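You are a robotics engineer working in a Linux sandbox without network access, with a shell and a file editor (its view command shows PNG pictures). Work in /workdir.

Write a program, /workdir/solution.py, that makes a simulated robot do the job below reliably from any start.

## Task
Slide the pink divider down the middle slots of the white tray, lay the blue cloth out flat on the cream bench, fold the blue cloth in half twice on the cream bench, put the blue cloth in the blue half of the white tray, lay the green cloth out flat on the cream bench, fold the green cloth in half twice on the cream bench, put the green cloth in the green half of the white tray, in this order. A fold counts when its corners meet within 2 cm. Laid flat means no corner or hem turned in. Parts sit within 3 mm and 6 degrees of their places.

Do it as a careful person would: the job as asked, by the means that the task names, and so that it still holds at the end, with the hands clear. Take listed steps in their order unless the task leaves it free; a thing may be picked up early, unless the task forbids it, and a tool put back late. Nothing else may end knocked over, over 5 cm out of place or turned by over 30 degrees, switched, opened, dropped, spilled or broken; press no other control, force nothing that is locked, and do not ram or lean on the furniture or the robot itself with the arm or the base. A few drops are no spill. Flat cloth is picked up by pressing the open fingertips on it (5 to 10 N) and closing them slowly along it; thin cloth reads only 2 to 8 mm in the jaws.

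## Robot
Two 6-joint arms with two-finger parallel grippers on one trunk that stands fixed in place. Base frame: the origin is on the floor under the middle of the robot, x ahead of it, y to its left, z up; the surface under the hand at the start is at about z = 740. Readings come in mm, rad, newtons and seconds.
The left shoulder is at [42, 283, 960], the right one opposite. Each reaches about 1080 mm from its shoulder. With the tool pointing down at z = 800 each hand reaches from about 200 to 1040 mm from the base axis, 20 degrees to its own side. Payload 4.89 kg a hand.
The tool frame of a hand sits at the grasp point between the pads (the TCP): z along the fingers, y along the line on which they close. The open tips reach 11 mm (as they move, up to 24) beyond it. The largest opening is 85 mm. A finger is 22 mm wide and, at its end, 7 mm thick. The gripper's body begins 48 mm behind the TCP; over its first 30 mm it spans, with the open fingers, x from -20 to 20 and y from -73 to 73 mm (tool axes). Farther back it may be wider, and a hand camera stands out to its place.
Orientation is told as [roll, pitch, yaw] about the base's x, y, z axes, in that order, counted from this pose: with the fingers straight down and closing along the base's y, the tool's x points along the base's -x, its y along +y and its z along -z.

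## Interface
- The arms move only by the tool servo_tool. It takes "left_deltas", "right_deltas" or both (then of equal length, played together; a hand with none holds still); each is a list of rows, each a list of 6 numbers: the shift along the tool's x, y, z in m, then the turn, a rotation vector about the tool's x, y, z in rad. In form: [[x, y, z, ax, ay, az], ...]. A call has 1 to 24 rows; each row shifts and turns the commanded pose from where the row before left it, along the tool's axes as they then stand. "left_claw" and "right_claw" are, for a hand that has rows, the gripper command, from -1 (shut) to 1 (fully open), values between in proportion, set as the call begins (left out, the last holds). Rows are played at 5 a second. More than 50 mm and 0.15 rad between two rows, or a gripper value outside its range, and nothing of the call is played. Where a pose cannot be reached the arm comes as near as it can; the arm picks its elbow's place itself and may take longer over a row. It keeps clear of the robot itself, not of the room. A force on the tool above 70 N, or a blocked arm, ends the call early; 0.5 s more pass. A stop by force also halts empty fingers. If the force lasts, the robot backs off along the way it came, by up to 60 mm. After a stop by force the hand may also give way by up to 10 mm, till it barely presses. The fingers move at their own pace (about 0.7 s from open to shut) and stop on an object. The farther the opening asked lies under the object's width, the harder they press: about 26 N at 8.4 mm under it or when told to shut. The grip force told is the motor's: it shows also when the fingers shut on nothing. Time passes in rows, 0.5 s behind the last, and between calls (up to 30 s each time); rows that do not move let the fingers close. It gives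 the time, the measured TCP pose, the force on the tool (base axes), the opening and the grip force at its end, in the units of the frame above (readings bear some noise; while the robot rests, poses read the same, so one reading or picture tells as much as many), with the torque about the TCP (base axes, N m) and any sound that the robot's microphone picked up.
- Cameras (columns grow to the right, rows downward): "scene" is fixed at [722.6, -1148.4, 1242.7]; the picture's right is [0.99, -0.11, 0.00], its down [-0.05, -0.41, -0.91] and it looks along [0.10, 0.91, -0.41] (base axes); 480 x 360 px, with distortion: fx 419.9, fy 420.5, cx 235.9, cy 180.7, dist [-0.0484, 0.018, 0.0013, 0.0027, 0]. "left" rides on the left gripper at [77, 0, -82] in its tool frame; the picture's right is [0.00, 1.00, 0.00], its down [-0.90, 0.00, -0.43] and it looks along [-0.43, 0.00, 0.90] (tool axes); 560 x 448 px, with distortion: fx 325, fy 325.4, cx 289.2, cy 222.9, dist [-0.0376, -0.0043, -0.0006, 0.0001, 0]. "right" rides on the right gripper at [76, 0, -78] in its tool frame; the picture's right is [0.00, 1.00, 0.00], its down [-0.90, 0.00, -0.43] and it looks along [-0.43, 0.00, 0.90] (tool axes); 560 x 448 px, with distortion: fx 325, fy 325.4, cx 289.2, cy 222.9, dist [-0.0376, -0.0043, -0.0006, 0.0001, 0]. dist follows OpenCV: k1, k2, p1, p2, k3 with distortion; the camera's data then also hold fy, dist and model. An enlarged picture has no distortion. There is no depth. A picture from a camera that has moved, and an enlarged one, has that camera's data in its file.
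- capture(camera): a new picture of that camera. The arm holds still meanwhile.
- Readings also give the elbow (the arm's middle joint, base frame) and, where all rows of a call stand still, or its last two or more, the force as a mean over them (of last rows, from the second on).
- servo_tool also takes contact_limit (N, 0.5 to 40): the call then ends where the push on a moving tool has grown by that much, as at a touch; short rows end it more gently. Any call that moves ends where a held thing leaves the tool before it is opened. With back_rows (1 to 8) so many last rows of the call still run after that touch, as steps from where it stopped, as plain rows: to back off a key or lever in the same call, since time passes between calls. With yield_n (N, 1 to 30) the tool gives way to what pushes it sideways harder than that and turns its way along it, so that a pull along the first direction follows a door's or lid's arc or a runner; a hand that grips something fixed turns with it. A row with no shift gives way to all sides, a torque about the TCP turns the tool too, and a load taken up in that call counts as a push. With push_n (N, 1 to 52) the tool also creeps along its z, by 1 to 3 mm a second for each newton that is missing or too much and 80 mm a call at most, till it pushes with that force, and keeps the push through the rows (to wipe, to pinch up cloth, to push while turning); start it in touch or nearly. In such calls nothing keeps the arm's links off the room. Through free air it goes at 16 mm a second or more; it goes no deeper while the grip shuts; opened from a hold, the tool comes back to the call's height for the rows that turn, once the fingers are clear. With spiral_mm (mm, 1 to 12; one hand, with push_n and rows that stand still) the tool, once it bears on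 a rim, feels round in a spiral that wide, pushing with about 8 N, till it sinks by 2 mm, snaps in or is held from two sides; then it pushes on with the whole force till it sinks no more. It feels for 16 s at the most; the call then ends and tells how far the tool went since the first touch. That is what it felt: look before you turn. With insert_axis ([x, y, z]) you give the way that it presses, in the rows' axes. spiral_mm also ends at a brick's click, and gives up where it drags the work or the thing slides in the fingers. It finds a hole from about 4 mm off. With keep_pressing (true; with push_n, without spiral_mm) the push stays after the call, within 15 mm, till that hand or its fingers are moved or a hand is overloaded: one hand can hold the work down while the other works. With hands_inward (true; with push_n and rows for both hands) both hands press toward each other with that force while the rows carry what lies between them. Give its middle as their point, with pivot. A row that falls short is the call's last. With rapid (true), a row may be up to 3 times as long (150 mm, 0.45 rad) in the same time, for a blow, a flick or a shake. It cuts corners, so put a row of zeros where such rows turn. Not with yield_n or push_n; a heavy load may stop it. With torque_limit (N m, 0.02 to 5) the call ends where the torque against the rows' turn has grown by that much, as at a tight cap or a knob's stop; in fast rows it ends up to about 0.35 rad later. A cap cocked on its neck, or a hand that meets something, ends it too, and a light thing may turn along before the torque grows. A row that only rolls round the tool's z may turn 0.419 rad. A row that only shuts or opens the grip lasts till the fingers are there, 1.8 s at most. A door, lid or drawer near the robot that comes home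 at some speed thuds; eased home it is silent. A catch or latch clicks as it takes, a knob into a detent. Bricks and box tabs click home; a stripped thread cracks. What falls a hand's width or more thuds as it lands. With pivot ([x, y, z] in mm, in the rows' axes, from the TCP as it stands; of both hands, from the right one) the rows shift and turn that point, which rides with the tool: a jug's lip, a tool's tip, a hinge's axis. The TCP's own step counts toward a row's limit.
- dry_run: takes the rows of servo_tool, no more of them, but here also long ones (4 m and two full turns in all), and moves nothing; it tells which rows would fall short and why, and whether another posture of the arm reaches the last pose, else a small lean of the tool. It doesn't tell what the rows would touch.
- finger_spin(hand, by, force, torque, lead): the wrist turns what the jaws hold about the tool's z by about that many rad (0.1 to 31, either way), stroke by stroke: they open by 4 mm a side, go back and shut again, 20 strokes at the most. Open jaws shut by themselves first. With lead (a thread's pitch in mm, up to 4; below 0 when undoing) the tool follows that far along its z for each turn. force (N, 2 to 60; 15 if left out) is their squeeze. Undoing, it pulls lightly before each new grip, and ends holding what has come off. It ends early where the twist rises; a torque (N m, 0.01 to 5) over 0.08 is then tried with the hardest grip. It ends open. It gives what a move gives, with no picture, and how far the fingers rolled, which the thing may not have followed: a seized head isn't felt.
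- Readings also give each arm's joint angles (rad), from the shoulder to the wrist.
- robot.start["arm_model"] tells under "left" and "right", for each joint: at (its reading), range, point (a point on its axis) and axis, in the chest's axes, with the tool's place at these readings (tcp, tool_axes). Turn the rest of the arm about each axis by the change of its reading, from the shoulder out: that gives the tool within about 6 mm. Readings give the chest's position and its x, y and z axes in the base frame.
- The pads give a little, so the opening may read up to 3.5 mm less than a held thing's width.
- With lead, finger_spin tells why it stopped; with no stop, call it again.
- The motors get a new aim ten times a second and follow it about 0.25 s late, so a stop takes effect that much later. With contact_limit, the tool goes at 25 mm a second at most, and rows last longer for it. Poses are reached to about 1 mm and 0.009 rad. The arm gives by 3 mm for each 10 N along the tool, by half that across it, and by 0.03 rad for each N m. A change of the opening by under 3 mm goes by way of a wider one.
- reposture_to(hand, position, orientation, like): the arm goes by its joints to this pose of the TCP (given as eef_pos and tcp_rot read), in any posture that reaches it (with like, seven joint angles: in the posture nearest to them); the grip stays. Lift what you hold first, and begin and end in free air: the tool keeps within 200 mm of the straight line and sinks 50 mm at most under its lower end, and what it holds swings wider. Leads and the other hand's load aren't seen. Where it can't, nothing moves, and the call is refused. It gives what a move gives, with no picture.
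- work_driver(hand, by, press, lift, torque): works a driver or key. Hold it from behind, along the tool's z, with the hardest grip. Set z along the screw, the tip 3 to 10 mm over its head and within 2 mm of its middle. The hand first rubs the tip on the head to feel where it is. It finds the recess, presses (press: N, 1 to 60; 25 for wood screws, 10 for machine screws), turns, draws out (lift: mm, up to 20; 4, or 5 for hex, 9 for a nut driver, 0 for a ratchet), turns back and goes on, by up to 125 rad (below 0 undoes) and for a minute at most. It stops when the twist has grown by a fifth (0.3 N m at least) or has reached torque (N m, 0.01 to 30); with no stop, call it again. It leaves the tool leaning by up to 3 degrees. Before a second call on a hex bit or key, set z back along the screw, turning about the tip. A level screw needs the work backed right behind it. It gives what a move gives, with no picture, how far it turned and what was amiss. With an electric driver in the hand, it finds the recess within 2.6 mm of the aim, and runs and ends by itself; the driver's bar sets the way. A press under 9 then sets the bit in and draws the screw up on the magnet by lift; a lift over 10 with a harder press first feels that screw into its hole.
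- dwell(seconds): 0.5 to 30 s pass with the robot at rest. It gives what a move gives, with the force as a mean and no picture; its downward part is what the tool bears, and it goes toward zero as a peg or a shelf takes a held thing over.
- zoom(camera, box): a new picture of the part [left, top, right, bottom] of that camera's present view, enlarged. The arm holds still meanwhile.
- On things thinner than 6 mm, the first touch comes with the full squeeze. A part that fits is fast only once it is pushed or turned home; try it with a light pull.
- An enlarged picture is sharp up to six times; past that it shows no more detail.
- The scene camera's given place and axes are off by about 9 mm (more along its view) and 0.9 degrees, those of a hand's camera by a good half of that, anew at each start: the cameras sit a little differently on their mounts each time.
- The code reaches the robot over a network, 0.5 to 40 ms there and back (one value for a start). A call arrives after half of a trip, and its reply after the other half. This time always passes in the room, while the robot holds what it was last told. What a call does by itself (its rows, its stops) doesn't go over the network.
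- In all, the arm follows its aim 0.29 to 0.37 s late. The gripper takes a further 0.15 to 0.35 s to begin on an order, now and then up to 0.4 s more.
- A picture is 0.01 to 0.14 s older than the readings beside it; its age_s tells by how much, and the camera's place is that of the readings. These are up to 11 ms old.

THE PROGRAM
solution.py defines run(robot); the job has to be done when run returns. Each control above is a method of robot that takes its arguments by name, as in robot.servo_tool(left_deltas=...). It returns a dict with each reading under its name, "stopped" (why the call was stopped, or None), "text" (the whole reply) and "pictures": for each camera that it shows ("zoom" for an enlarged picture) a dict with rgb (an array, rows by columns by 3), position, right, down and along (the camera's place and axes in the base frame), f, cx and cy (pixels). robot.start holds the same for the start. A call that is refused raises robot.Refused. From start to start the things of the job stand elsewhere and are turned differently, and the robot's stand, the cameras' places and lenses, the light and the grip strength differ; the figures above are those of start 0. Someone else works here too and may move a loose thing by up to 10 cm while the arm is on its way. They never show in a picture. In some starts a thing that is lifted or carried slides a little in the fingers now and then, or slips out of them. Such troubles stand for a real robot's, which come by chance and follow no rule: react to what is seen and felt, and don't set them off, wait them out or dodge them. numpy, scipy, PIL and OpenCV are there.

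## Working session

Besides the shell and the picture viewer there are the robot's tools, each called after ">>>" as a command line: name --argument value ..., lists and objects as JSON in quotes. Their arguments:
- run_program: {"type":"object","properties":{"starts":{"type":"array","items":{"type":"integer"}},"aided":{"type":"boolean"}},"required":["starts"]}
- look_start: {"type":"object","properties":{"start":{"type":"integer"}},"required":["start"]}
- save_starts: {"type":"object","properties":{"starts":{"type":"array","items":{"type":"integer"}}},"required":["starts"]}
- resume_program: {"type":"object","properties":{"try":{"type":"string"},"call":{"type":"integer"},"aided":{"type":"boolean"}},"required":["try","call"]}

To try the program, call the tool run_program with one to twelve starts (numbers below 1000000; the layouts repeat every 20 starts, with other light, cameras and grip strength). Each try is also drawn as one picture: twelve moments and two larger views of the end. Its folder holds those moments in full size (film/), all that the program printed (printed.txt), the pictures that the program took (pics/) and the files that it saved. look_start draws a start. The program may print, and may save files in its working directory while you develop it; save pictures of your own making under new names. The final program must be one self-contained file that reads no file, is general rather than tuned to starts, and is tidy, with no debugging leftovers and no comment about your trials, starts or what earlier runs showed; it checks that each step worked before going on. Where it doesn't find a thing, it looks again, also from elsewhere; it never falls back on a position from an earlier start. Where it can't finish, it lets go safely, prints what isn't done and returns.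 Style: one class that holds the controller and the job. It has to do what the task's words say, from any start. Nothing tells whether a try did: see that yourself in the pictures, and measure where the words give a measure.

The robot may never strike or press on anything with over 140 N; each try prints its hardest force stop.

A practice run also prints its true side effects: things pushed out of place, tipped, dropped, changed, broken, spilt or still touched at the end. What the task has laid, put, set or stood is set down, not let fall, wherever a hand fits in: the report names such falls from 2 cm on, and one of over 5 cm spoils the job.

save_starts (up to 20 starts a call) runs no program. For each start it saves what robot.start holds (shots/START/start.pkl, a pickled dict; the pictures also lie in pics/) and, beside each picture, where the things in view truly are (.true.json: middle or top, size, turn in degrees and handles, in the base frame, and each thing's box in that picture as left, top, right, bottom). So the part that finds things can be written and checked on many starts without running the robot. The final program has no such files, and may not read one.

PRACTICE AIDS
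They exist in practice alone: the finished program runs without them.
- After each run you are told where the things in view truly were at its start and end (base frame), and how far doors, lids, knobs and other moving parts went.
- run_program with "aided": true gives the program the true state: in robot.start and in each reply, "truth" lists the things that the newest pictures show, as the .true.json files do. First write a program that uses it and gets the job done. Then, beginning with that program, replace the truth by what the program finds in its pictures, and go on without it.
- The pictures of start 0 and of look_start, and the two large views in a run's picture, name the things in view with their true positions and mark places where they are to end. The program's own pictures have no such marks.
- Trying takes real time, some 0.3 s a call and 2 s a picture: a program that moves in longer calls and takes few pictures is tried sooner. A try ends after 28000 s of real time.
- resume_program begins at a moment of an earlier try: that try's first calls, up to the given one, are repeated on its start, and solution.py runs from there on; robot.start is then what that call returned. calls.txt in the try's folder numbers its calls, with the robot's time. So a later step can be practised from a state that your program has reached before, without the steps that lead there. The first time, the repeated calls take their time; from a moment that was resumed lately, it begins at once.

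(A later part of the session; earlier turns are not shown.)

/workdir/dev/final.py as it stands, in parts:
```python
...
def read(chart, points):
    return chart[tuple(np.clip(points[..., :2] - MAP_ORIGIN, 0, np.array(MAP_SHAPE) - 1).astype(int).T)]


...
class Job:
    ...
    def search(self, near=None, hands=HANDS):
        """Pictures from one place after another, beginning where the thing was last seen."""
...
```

>>> run_program --starts '[440,449,450,451,452,453,454,455,456,457,458,459]'

```text
start 440: the program ran to its end; ended at 737 s after 447 calls; force stops 0; side effects: none; picture: runs/087_start440/film.png
truly, at the start (base frame, mm): pink divider middle [882.0, -98.0, 769.0], turned -117.0 degrees; blue cloth middle [591.0, 192.0, 758.0], its own corners [[541.0, 289.0, 742.0], [538.0, 195.0, 741.0], [585.0, 93.0, 741.0], [669.0, 233.0, 742.0]], 31% lying open; cream bench top [768.0, -76.0, 740.0], turned -90.0 degrees; blue half of the white tray top [582.0, -386.0, 743.0], turned -90.0 degrees; green cloth middle [808.0, 244.0, 755.0], its own corners [[793.0, 214.0, 745.0], [809.0, 119.0, 741.0], [855.0, 172.0, 741.0], [855.0, 356.0, 741.0]], 37% lying open; green half of the white tray top [774.0, -386.0, 743.0], turned -90.0 degrees; white cloth tray middle [678.0, -386.0, 758.0], turned -90.0 degrees
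truly, at the end (base frame, mm): pink divider middle [677.0, -384.0, 769.0], turned -90.0 degrees; blue cloth middle [582.0, -382.0, 746.0], its own corners [[518.0, -314.0, 746.0], [522.0, -318.0, 745.0], [519.0, -320.0, 747.0], [521.0, -315.0, 747.0]], 26% lying open; cream bench top [768.0, -76.0, 740.0], turned -90.0 degrees; blue half of the white tray top [582.0, -385.0, 743.0], turned -90.0 degrees; green cloth middle [776.0, -382.0, 747.0], its own corners [[711.0, -314.0, 750.0], [715.0, -319.0, 746.0], [715.0, -317.0, 745.0], [713.0, -319.0, 750.0]], 26% lying open; green half of the white tray top [774.0, -385.0, 743.0], turned -90.0 degrees; white cloth tray middle [678.0, -385.0, 758.0], turned -90.0 degrees; orange club t-shirt middle [671.0, 648.0, 785.0], its own corners (two of the hem, then the upper outer ends) [[630.0, 577.0, 742.0], [657.0, 615.0, 741.0], [790.0, 589.0, 745.0], [702.0, 582.0, 744.0]], the middle of its top edge [697.0, 645.0, 841.0], 14% lying open

start 449: the program ran to its end; ended at 712 s after 455 calls; force stops 0; side effects: none; picture: runs/087_start449/film.png
truly, at the start (base frame, mm): pink divider middle [888.0, -93.0, 769.0], turned -53.0 degrees; blue cloth middle [591.0, 192.0, 758.0], its own corners [[541.0, 289.0, 742.0], [538.0, 195.0, 741.0], [585.0, 93.0, 741.0], [669.0, 233.0, 742.0]], 31% lying open; cream bench top [768.0, -76.0, 740.0], turned -90.0 degrees; blue half of the white tray top [582.0, -386.0, 743.0], turned -90.0 degrees; green cloth middle [808.0, 244.0, 755.0], its own corners [[793.0, 214.0, 745.0], [809.0, 119.0, 741.0], [855.0, 172.0, 741.0], [855.0, 356.0, 741.0]], 37% lying open; green half of the white tray top [774.0, -386.0, 743.0], turned -90.0 degrees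; white cloth tray middle [678.0, -386.0, 758.0], turned -90.0 degrees; orange club t-shirt middle [671.0, 648.0, 785.0], its own corners (two of the hem, then the upper outer ends) [[630.0, 577.0, 742.0], [657.0, 615.0, 741.0], [790.0, 589.0, 745.0], [702.0, 582.0, 744.0]], the middle of its top edge [697.0, 645.0, 841.0], 14% lying open
truly, at the end (base frame, mm): pink divider middle [678.0, -383.0, 769.0], turned -90.0 degrees; blue cloth middle [581.0, -388.0, 746.0], its own corners [[520.0, -319.0, 746.0], [523.0, -322.0, 745.0], [514.0, -327.0, 747.0], [517.0, -322.0, 746.0]], 27% lying open; cream bench top [768.0, -76.0, 740.0], turned -90.0 degrees; blue half of the white tray top [582.0, -384.0, 743.0], turned -90.0 degrees; green cloth middle [777.0, -380.0, 747.0], its own corners [[711.0, -313.0, 745.0], [715.0, -320.0, 745.0], [716.0, -319.0, 745.0], [714.0, -319.0, 750.0]], 27% lying open; green half of the white tray top [774.0, -384.0, 743.0], turned -90.0 degrees; white cloth tray middle [678.0, -384.0, 758.0], turned -90.0 degrees; orange club t-shirt middle [671.0, 648.0, 785.0], its own corners (two of the hem, then the upper outer ends) [[630.0, 577.0, 742.0], [657.0, 615.0, 741.0], [790.0, 589.0, 745.0], [702.0, 582.0, 744.0]], the middle of its top edge [697.0, 645.0, 841.0], 14% lying open

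start 450: the program ran to its end; ended at 723 s after 456 calls; force stops 0; side effects: none; picture: runs/087_start450/film.png
truly, at the start (base frame, mm): pink divider middle [883.0, 18.0, 769.0], turned -77.0 degrees; blue cloth middle [591.0, 192.0, 758.0], its own corners [[541.0, 289.0, 742.0], [538.0, 195.0, 741.0], [585.0, 93.0, 741.0], [669.0, 233.0, 742.0]], 31% lying open; cream bench top [768.0, -76.0, 740.0], turned -90.0 degrees; blue half of the white tray top [582.0, -386.0, 743.0], turned -90.0 degrees; green cloth middle [808.0, 244.0, 755.0], its own corners [[793.0, 214.0, 745.0], [809.0, 119.0, 741.0], [855.0, 172.0, 741.0], [855.0, 356.0, 741.0]], 37% lying open; green half of the white tray top [774.0, -386.0, 743.0], turned -90.0 degrees; white cloth tray middle [678.0, -386.0, 758.0], turned -90.0 degrees; orange club t-shirt middle [671.0, 648.0, 785.0], its own corners (two of the hem, then the upper outer ends) [[630.0, 577.0, 742.0], [657.0, 615.0, 741.0], [790.0, 589.0, 745.0], [702.0, 582.0, 744.0]], the middle of its top edge [697.0, 645.0, 841.0], 14% lying open; wooden stand middle [883.0, 18.0, 749.0], turned -77.0 degrees
truly, at the end (base frame, mm): pink divider middle [678.0, -385.0, 769.0], turned -90.0 degrees; blue cloth middle [583.0, -387.0, 747.0], its own corners [[520.0, -321.0, 747.0], [524.0, -317.0, 746.0], [520.0, -321.0, 745.0], [522.0, -328.0, 745.0]], 27% lying open; cream bench top [768.0, -76.0, 740.0], turned -90.0 degrees; blue half of the white tray top [582.0, -384.0, 743.0], turned -90.0 degrees; green cloth middle [777.0, -387.0, 747.0], its own corners [[712.0, -319.0, 747.0], [715.0, -324.0, 746.0], [718.0, -324.0, 745.0], [713.0, -327.0, 748.0]], 27% lying open; green half of the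 white tray top [774.0, -384.0, 743.0], turned -90.0 degrees; white cloth tray middle [678.0, -384.0, 758.0], turned -90.0 degrees; orange club t-shirt middle [671.0, 648.0, 785.0], its own corners (two of the hem, then the upper outer ends) [[630.0, 577.0, 742.0], [657.0, 615.0, 741.0], [790.0, 589.0, 745.0], [702.0, 582.0, 744.0]], the middle of its top edge [697.0, 645.0, 841.0], 14% lying open

start 451: the program ran to its end; ended at 859 s after 532 calls; force stops 0; side effects: none; picture: runs/087_start451/film.png
truly, at the start (base frame, mm): pink divider middle [896.0, -152.0, 769.0], turned -107.0 degrees; blue cloth middle [591.0, 192.0, 758.0], its own corners [[541.0, 289.0, 742.0], [538.0, 195.0, 741.0], [585.0, 93.0, 741.0], [669.0, 233.0, 742.0]], 31% lying open; cream bench top [768.0, -76.0, 740.0], turned -90.0 degrees; blue half of the white tray top [582.0, -386.0, 743.0], turned -90.0 degrees; green cloth middle [808.0, 244.0, 755.0], its own corners [[793.0, 214.0, 745.0], [809.0, 119.0, 741.0], [855.0, 172.0, 741.0], [855.0, 356.0, 741.0]], 37% lying open; green half of the white tray top [774.0, -386.0, 743.0], turned -90.0 degrees; white cloth tray middle [678.0, -386.0, 758.0], turned -90.0 degrees; wooden stand middle [896.0, -152.0, 749.0], turned -107.0 degrees
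truly, at the end (base frame, mm): pink divider middle [678.0, -385.0, 769.0], turned -90.0 degrees; blue cloth middle [583.0, -384.0, 747.0], its own corners [[518.0, -320.0, 747.0], [521.0, -316.0, 746.0], [524.0, -314.0, 746.0], [527.0, -317.0, 745.0]], 27% lying open; cream bench top [768.0, -76.0, 740.0], turned -90.0 degrees; blue half of the white tray top [582.0, -385.0, 743.0], turned -90.0 degrees; green cloth middle [774.0, -382.0, 749.0], its own corners [[720.0, -314.0, 745.0], [715.0, -322.0, 748.0], [712.0, -312.0, 745.0], [715.0, -319.0, 745.0]], 26% lying open; green half of the white tray top [774.0, -385.0, 743.0], turned -90.0 degrees; white cloth tray middle [678.0, -385.0, 758.0], turned -90.0 degrees; orange club t-shirt middle [671.0, 648.0, 785.0], its own corners (two of the hem, then the upper outer ends) [[630.0, 577.0, 742.0], [657.0, 615.0, 741.0], [790.0, 589.0, 745.0], [702.0, 582.0, 744.0]], the middle of its top edge [697.0, 645.0, 841.0], 14% lying open

start 452: the program ran to its end; ended at 2409 s after 1599 calls; force stops 0; side effects: none; picture: runs/087_start452/film.png
truly, at the start (base frame, mm): pink divider middle [897.0, -122.0, 769.0], turned -71.0 degrees; blue cloth middle [591.0, 192.0, 758.0], its own corners [[541.0, 290.0, 742.0], [538.0, 196.0, 741.0], [584.0, 94.0, 741.0], [669.0, 233.0, 742.0]], 31% lying open; cream bench top [768.0, -76.0, 740.0], turned -90.0 degrees; blue half of the white tray top [582.0, -386.0, 743.0], turned -90.0 degrees; green cloth middle [808.0, 245.0, 755.0], its own corners [[793.0, 214.0, 745.0], [809.0, 119.0, 741.0], [855.0, 172.0, 741.0], [855.0, 357.0, 741.0]], 37% lying open; green half of the white tray top [774.0, -386.0, 743.0], turned -90.0 degrees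; white cloth tray middle [678.0, -386.0, 758.0], turned -90.0 degrees
truly, at the end (base frame, mm): pink divider middle [677.0, -384.0, 769.0], turned -90.0 degrees; blue cloth middle [580.0, -386.0, 747.0], its own corners [[516.0, -325.0, 751.0], [525.0, -316.0, 748.0], [526.0, -314.0, 748.0], [518.0, -319.0, 748.0]], 27% lying open; cream bench top [768.0, -76.0, 740.0], turned -90.0 degrees; blue half of the white tray top [581.0, -385.0, 743.0], turned -90.0 degrees; green cloth middle [808.0, 245.0, 755.0], its own corners [[793.0, 214.0, 745.0], [809.0, 119.0, 741.0], [855.0, 172.0, 741.0], [855.0, 357.0, 741.0]], 37% lying open; green half of the white tray top [773.0, -384.0, 743.0], turned -90.0 degrees; white cloth tray middle [677.0, -384.0, 758.0], turned -90.0 degrees; orange club t-shirt middle [671.0, 648.0, 785.0], its own corners (two of the hem, then the upper outer ends) [[630.0, 577.0, 742.0], [656.0, 616.0, 741.0], [789.0, 590.0, 745.0], [702.0, 583.0, 744.0]], the middle of its top edge [697.0, 646.0, 841.0], 14% lying open
Starting over: the blue cloth does not lie neatly in the tray.
Starting over: the blue cloth does not lie neatly in the tray.
Starting over: the blue cloth does not lie neatly in the tray.
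Starting over: the blue cloth is bunched in the fingers.
Starting over: the blue cloth does not lie neatly in the tray.
Stopped: the blue cloth could not be put away. Not done: lay the blue cloth out flat; fold the blue cloth twice; put the blue cloth in the tray; lay the green cloth out flat; fold the green cloth twice; put the green cloth in the tray.

start 453: the program ran to its end; ended at 1053 s after 663 calls; force stops 0; side effects: none; picture: runs/087_start453/film.png
truly, at the start (base frame, mm): pink divider middle [865.0, -55.0, 769.0], turned -103.0 degrees; blue cloth middle [591.0, 192.0, 758.0], its own corners [[541.0, 289.0, 742.0], [538.0, 195.0, 741.0], [585.0, 93.0, 741.0], [669.0, 233.0, 742.0]], 31% lying open; cream bench top [768.0, -76.0, 740.0], turned -90.0 degrees; blue half of the white tray top [582.0, -386.0, 743.0], turned -90.0 degrees; green cloth middle [808.0, 244.0, 755.0], its own corners [[793.0, 214.0, 745.0], [809.0, 119.0, 741.0], [855.0, 172.0, 741.0], [855.0, 356.0, 741.0]], 37% lying open; green half of the white tray top [774.0, -386.0, 743.0], turned -90.0 degrees; white cloth tray middle [678.0, -386.0, 758.0], turned -90.0 degrees; wooden stand middle [865.0, -55.0, 749.0], turned -103.0 degrees; orange club t-shirt middle [671.0, 648.0, 785.0], its own corners (two of the hem, then the upper outer ends) [[630.0, 577.0, 742.0], [657.0, 615.0, 741.0], [790.0, 589.0, 745.0], [702.0, 582.0, 744.0]], the middle of its top edge [697.0, 645.0, 841.0], 14% lying open
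truly, at the end (base frame, mm): pink divider middle [678.0, -385.0, 769.0], turned -90.0 degrees; blue cloth middle [583.0, -385.0, 746.0], its own corners [[521.0, -314.0, 746.0], [524.0, -318.0, 745.0], [519.0, -321.0, 747.0], [524.0, -316.0, 747.0]], 27% lying open; cream bench top [768.0, -76.0, 740.0], turned -90.0 degrees; blue half of the white tray top [582.0, -386.0, 743.0], turned -90.0 degrees; green cloth middle [776.0, -384.0, 747.0], its own corners [[715.0, -318.0, 745.0], [712.0, -323.0, 748.0], [712.0, -315.0, 747.0], [715.0, -316.0, 746.0]], 27% lying open; green half of the white tray top [774.0, -385.0, 743.0], turned -90.0 degrees; white cloth tray middle [678.0, -385.0, 758.0], turned -90.0 degrees; orange club t-shirt middle [671.0, 648.0, 785.0], its own corners (two of the hem, then the upper outer ends) [[630.0, 577.0, 742.0], [657.0, 615.0, 741.0], [790.0, 589.0, 745.0], [702.0, 582.0, 744.0]], the middle of its top edge [697.0, 645.0, 841.0], 14% lying open

start 454: the program ran to its end; ended at 1071 s after 698 calls; force stops 0; side effects: none; picture: runs/087_start454/film.png
truly, at the start (base frame, mm): pink divider middle [899.0, -42.0, 769.0], turned -65.0 degrees; blue cloth middle [591.0, 192.0, 758.0], its own corners [[541.0, 290.0, 742.0], [538.0, 196.0, 741.0], [584.0, 94.0, 741.0], [669.0, 233.0, 742.0]], 31% lying open; cream bench top [768.0, -76.0, 740.0], turned -90.0 degrees; blue half of the white tray top [582.0, -386.0, 743.0], turned -90.0 degrees; green cloth middle [808.0, 245.0, 755.0], its own corners [[793.0, 214.0, 745.0], [809.0, 119.0, 741.0], [855.0, 172.0, 741.0], [855.0, 357.0, 741.0]], 37% lying open; green half of the white tray top [774.0, -386.0, 743.0], turned -90.0 degrees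; white cloth tray middle [678.0, -386.0, 758.0], turned -90.0 degrees
truly, at the end (base frame, mm): pink divider middle [678.0, -385.0, 769.0], turned -90.0 degrees; blue cloth middle [582.0, -388.0, 746.0], its own corners [[517.0, -327.0, 747.0], [522.0, -317.0, 746.0], [520.0, -319.0, 746.0], [522.0, -323.0, 745.0]], 27% lying open; cream bench top [768.0, -76.0, 740.0], turned -90.0 degrees; blue half of the white tray top [582.0, -386.0, 743.0], turned -90.0 degrees; green cloth middle [776.0, -389.0, 747.0], its own corners [[726.0, -318.0, 745.0], [714.0, -324.0, 745.0], [711.0, -329.0, 750.0], [733.0, -337.0, 747.0]], 26% lying open; green half of the white tray top [774.0, -386.0, 743.0], turned -90.0 degrees; white cloth tray middle [678.0, -386.0, 758.0], turned -90.0 degrees; orange club t-shirt middle [671.0, 648.0, 785.0], its own corners (two of the hem, then the upper outer ends) [[630.0, 577.0, 742.0], [656.0, 616.0, 741.0], [789.0, 590.0, 745.0], [702.0, 583.0, 744.0]], the middle of its top edge [697.0, 646.0, 841.0], 14% lying open
Starting over: the green cloth is bunched in the fingers.

start 455: the program ran to its end; ended at 796 s after 501 calls; force stops 0; side effects: none; picture: runs/087_start455/film.png
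truly, at the start (base frame, mm): pink divider middle [904.0, -150.0, 769.0], turned -108.0 degrees; blue cloth middle [591.0, 192.0, 758.0], its own corners [[541.0, 289.0, 742.0], [538.0, 195.0, 741.0], [585.0, 93.0, 741.0], [669.0, 233.0, 742.0]], 31% lying open; cream bench top [768.0, -76.0, 740.0], turned -90.0 degrees; blue half of the white tray top [582.0, -386.0, 743.0], turned -90.0 degrees; green cloth middle [808.0, 244.0, 755.0], its own corners [[793.0, 214.0, 745.0], [809.0, 119.0, 741.0], [855.0, 172.0, 741.0], [855.0, 356.0, 741.0]], 37% lying open; green half of the white tray top [774.0, -386.0, 743.0], turned -90.0 degrees; white cloth tray middle [678.0, -386.0, 758.0], turned -90.0 degrees; orange club t-shirt middle [671.0, 648.0, 785.0], its own corners (two of the hem, then the upper outer ends) [[630.0, 577.0, 742.0], [657.0, 615.0, 741.0], [790.0, 589.0, 745.0], [702.0, 582.0, 744.0]], the middle of its top edge [697.0, 645.0, 841.0], 14% lying open; wooden stand middle [904.0, -150.0, 749.0], turned -108.0 degrees
truly, at the end (base frame, mm): pink divider middle [677.0, -384.0, 769.0], turned -90.0 degrees; blue cloth middle [581.0, -385.0, 746.0], its own corners [[518.0, -317.0, 745.0], [516.0, -320.0, 745.0], [518.0, -322.0, 747.0], [523.0, -316.0, 747.0]], 27% lying open; cream bench top [768.0, -76.0, 740.0], turned -90.0 degrees; blue half of the white tray top [581.0, -385.0, 743.0], turned -90.0 degrees; green cloth middle [770.0, -383.0, 749.0], its own corners [[713.0, -315.0, 748.0], [716.0, -322.0, 746.0], [712.0, -320.0, 745.0], [715.0, -322.0, 749.0]], 25% lying open; green half of the white tray top [773.0, -385.0, 743.0], turned -90.0 degrees; white cloth tray middle [677.0, -385.0, 758.0], turned -90.0 degrees; orange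 club t-shirt middle [671.0, 648.0, 785.0], its own corners (two of the hem, then the upper outer ends) [[630.0, 577.0, 742.0], [657.0, 615.0, 741.0], [790.0, 589.0, 745.0], [702.0, 582.0, 744.0]], the middle of its top edge [697.0, 645.0, 841.0], 14% lying open

start 456: the program ran to its end; ended at 709 s after 447 calls; force stops 0; side effects: none; picture: runs/087_start456/film.png
truly, at the start (base frame, mm): pink divider middle [868.0, -56.0, 769.0], turned -105.0 degrees; blue cloth middle [591.0, 192.0, 758.0], its own corners [[541.0, 290.0, 742.0], [538.0, 196.0, 741.0], [584.0, 94.0, 741.0], [669.0, 233.0, 742.0]], 31% lying open; cream bench top [768.0, -76.0, 740.0], turned -90.0 degrees; blue half of the white tray top [582.0, -386.0, 743.0], turned -90.0 degrees; green cloth middle [808.0, 245.0, 755.0], its own corners [[793.0, 214.0, 745.0], [809.0, 119.0, 741.0], [855.0, 172.0, 741.0], [855.0, 357.0, 741.0]], 37% lying open; green half of the white tray top [774.0, -386.0, 743.0], turned -90.0 degrees; white cloth tray middle [678.0, -386.0, 758.0], turned -90.0 degrees; orange club t-shirt middle [671.0, 648.0, 785.0], its own corners (two of the hem, then the upper outer ends) [[630.0, 577.0, 742.0], [656.0, 616.0, 741.0], [789.0, 590.0, 745.0], [702.0, 583.0, 744.0]], the middle of its top edge [697.0, 646.0, 841.0], 14% lying open
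truly, at the end (base frame, mm): pink divider middle [678.0, -384.0, 769.0], turned -90.0 degrees; blue cloth middle [583.0, -383.0, 746.0], its own corners [[517.0, -318.0, 747.0], [521.0, -315.0, 746.0], [520.0, -313.0, 745.0], [520.0, -321.0, 745.0]], 28% lying open; cream bench top [768.0, -76.0, 740.0], turned -90.0 degrees; blue half of the white tray top [582.0, -385.0, 743.0], turned -90.0 degrees; green cloth middle [778.0, -387.0, 747.0], its own corners [[713.0, -318.0, 747.0], [717.0, -325.0, 746.0], [716.0, -323.0, 745.0], [714.0, -328.0, 748.0]], 27% lying open; green half of the white tray top [774.0, -385.0, 743.0], turned -90.0 degrees; white cloth tray middle [678.0, -385.0, 758.0], turned -90.0 degrees; orange club t-shirt middle [671.0, 648.0, 785.0], its own corners (two of the hem, then the upper outer ends) [[630.0, 577.0, 742.0], [656.0, 616.0, 741.0], [789.0, 590.0, 745.0], [702.0, 583.0, 744.0]], the middle of its top edge [697.0, 646.0, 841.0], 14% lying open

start 457: the program ran to its end; ended at 875 s after 579 calls; force stops 0; side effects: none; picture: runs/087_start457/film.png
truly, at the start (base frame, mm): pink divider middle [871.0, -9.0, 769.0], turned -120.0 degrees; blue cloth middle [591.0, 192.0, 758.0], its own corners [[541.0, 289.0, 742.0], [538.0, 195.0, 741.0], [585.0, 93.0, 741.0], [669.0, 233.0, 742.0]], 31% lying open; cream bench top [768.0, -76.0, 740.0], turned -90.0 degrees; blue half of the white tray top [582.0, -386.0, 743.0], turned -90.0 degrees; green cloth middle [808.0, 244.0, 755.0], its own corners [[793.0, 214.0, 745.0], [809.0, 119.0, 741.0], [855.0, 172.0, 741.0], [855.0, 356.0, 741.0]], 37% lying open; green half of the white tray top [774.0, -386.0, 743.0], turned -90.0 degrees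; white cloth tray middle [678.0, -386.0, 758.0], turned -90.0 degrees
truly, at the end (base frame, mm): pink divider middle [677.0, -384.0, 769.0], turned -90.0 degrees; blue cloth middle [581.0, -388.0, 748.0], its own corners [[522.0, -326.0, 747.0], [528.0, -320.0, 746.0], [524.0, -313.0, 745.0], [518.0, -322.0, 745.0]], 27% lying open; cream bench top [768.0, -76.0, 740.0], turned -90.0 degrees; blue half of the white tray top [581.0, -385.0, 743.0], turned -90.0 degrees; green cloth middle [777.0, -385.0, 747.0], its own corners [[713.0, -316.0, 748.0], [716.0, -319.0, 746.0], [714.0, -319.0, 745.0], [714.0, -327.0, 749.0]], 27% lying open; green half of the white tray top [773.0, -385.0, 743.0], turned -90.0 degrees; white cloth tray middle [677.0, -385.0, 758.0], turned -90.0 degrees; orange club t-shirt middle [671.0, 648.0, 785.0], its own corners (two of the hem, then the upper outer ends) [[630.0, 577.0, 742.0], [657.0, 615.0, 741.0], [790.0, 589.0, 745.0], [702.0, 582.0, 744.0]], the middle of its top edge [697.0, 645.0, 841.0], 14% lying open
Starting over: the green cloth does not lie neatly.

start 458: the program ran to its end; ended at 783 s after 485 calls; force stops 0; side effects: none; picture: runs/087_start458/film.png
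truly, at the start (base frame, mm): pink divider middle [857.0, 8.0, 769.0], turned -75.0 degrees; blue cloth middle [591.0, 192.0, 758.0], its own corners [[541.0, 289.0, 742.0], [538.0, 195.0, 741.0], [585.0, 93.0, 741.0], [669.0, 233.0, 742.0]], 31% lying open; cream bench top [768.0, -76.0, 740.0], turned -90.0 degrees; blue half of the white tray top [582.0, -386.0, 743.0], turned -90.0 degrees; green cloth middle [808.0, 244.0, 755.0], its own corners [[793.0, 214.0, 745.0], [809.0, 119.0, 741.0], [855.0, 172.0, 741.0], [855.0, 356.0, 741.0]], 37% lying open; green half of the white tray top [774.0, -386.0, 743.0], turned -90.0 degrees; white cloth tray middle [678.0, -386.0, 758.0], turned -90.0 degrees
truly, at the end (base frame, mm): pink divider middle [678.0, -384.0, 769.0], turned -90.0 degrees; blue cloth middle [585.0, -384.0, 747.0], its own corners [[518.0, -317.0, 748.0], [523.0, -318.0, 746.0], [524.0, -319.0, 745.0], [518.0, -327.0, 748.0]], 27% lying open; cream bench top [768.0, -76.0, 740.0], turned -90.0 degrees; blue half of the white tray top [582.0, -385.0, 743.0], turned -90.0 degrees; green cloth middle [779.0, -384.0, 747.0], its own corners [[713.0, -315.0, 749.0], [719.0, -319.0, 746.0], [719.0, -319.0, 745.0], [715.0, -327.0, 748.0]], 28% lying open; green half of the white tray top [774.0, -384.0, 743.0], turned -90.0 degrees; white cloth tray middle [678.0, -385.0, 758.0], turned -90.0 degrees; orange club t-shirt middle [671.0, 648.0, 785.0], its own corners (two of the hem, then the upper outer ends) [[630.0, 577.0, 742.0], [657.0, 615.0, 741.0], [790.0, 589.0, 745.0], [702.0, 582.0, 744.0]], the middle of its top edge [697.0, 645.0, 841.0], 14% lying open

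start 459: the program ran to its end; ended at 691 s after 421 calls; force stops 0; side effects: none; picture: runs/087_start459/film.png
truly, at the start (base frame, mm): pink divider middle [870.0, -97.0, 769.0], turned -83.0 degrees; blue cloth middle [591.0, 192.0, 758.0], its own corners [[541.0, 290.0, 742.0], [538.0, 196.0, 741.0], [584.0, 94.0, 741.0], [669.0, 233.0, 742.0]], 31% lying open; cream bench top [768.0, -76.0, 740.0], turned -90.0 degrees; blue half of the white tray top [582.0, -386.0, 743.0], turned -90.0 degrees; green cloth middle [808.0, 245.0, 755.0], its own corners [[793.0, 214.0, 745.0], [809.0, 119.0, 741.0], [855.0, 172.0, 741.0], [855.0, 357.0, 741.0]], 37% lying open; green half of the white tray top [774.0, -386.0, 743.0], turned -90.0 degrees; white cloth tray middle [678.0, -386.0, 758.0], turned -90.0 degrees; wooden stand middle [870.0, -97.0, 749.0], turned -83.0 degrees
truly, at the end (base frame, mm): pink divider middle [679.0, -384.0, 769.0], turned -90.0 degrees; blue cloth middle [586.0, -382.0, 746.0], its own corners [[522.0, -315.0, 746.0], [522.0, -319.0, 745.0], [519.0, -320.0, 747.0], [520.0, -315.0, 747.0]], 26% lying open; cream bench top [768.0, -76.0, 740.0], turned -90.0 degrees; blue half of the white tray top [582.0, -385.0, 743.0], turned -90.0 degrees; green cloth middle [776.0, -385.0, 747.0], its own corners [[713.0, -319.0, 745.0], [716.0, -325.0, 745.0], [712.0, -319.0, 751.0], [714.0, -318.0, 746.0]], 27% lying open; green half of the white tray top [774.0, -385.0, 743.0], turned -90.0 degrees; white cloth tray middle [678.0, -385.0, 758.0], turned -90.0 degrees; orange club t-shirt middle [671.0, 648.0, 785.0], its own corners (two of the hem, then the upper outer ends) [[630.0, 577.0, 742.0], [656.0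, 616.0, 741.0], [789.0, 590.0, 745.0], [702.0, 583.0, 744.0]], the middle of its top edge [697.0, 646.0, 841.0], 14% lying open
```

```bash
cd /workdir; cmp dev/final.py solution.py && echo same; python - <<'E'
import numpy as np,re
c=np.array([[726.0, -318.0, 745.0], [714.0, -324.0, 745.0], [711.0, -329.0, 750.0], [733.0, -337.0, 747.0]])
print(np.linalg.norm(c[:,None]-c,axis=2).round(1))
s=open('solution.py').read()
print(re.search(r'    def inspect\(.*?(?=\n    def )',s,re.S).group(0))
print(re.search(r'def smooth\(.*?(?=\n\n\n)',s,re.S).group(0))
E
```

```text
same
[[ 0.  13.4 19.3 20.3]
 [13.4  0.   7.7 23.1]
 [19.3  7.7  0.  23.6]
 [20.3 23.1 23.6  0. ]]
    def inspect(self, colour):
        """Look at the cloth's half of the tray. Gives a chart of the cloth and whether it lies smoothly within."""
        self.find_tray(self.tray_hand())
        view = self.plan_view(self.watch(self.tray_hand(), self.compartment(colour), 330), TRAY_FLOOR)
        mask, middle = colour_mask(view, colour), self.square(colour, 45) > 0
        covered = mask[middle].mean() > 0.985
        spilt = mask > self.square(colour, 103)
        return mask if covered else spilt, covered and smooth(view, middle) and not self.blobs(spilt, least=150)

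def smooth(view, chart):
    """Whether no hem or sharp fold, longer than a fingertip's dent, crosses the marked part of this plan view."""
    shade = cv2.GaussianBlur(np.log(view.sum(2, np.float32) + 10), (0, 0), 1.2)
    sharp = chart & (np.hypot(*np.gradient(shade)) > 0.05)
    return all(2 * cv2.minEnclosingCircle(line)[1] < 27 for line in outer_contours(sharp))
```

View /workdir/runs/087_start452/film.png

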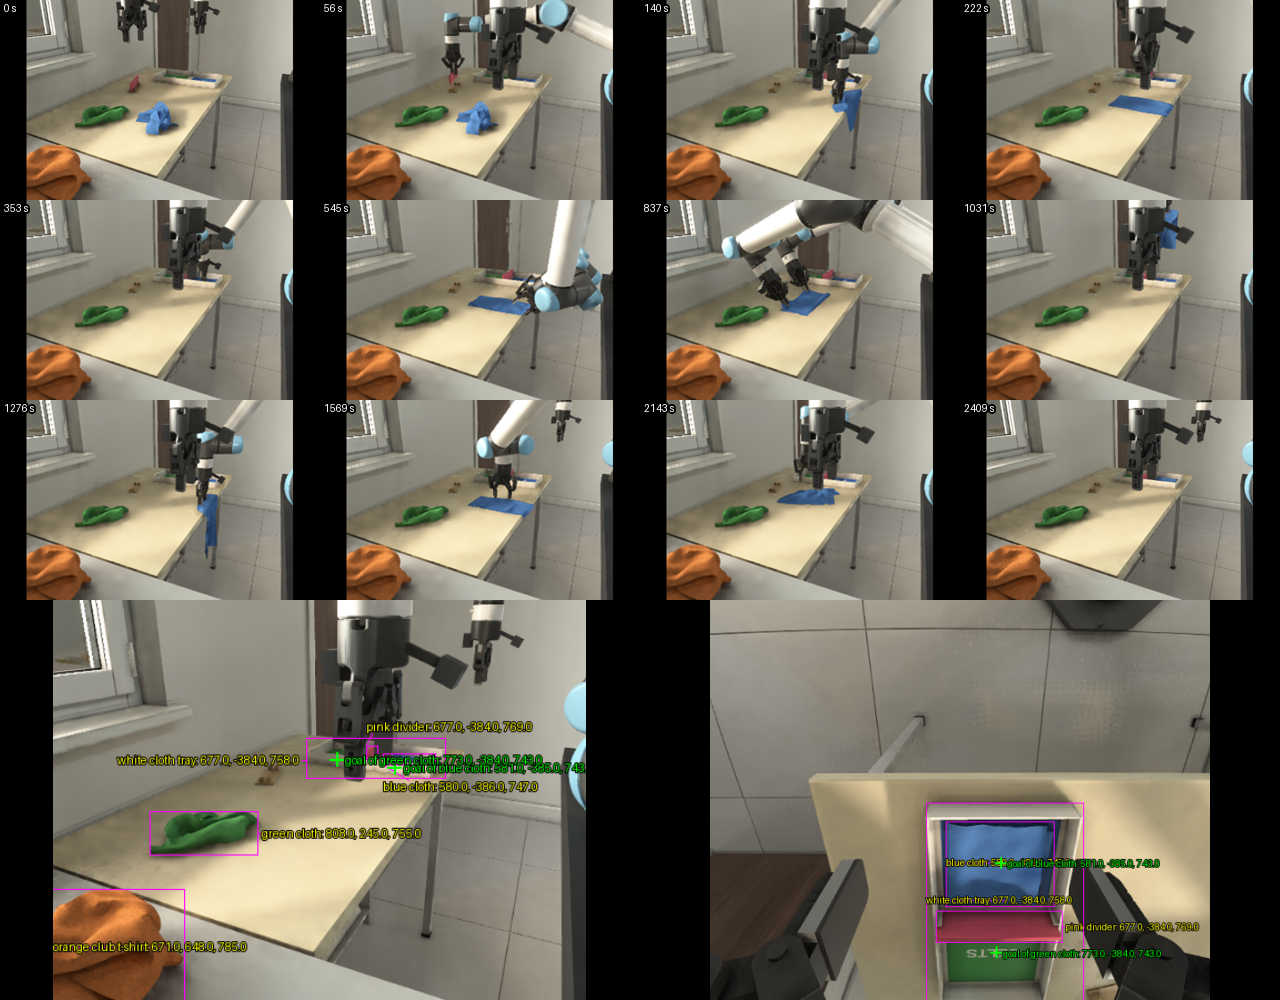

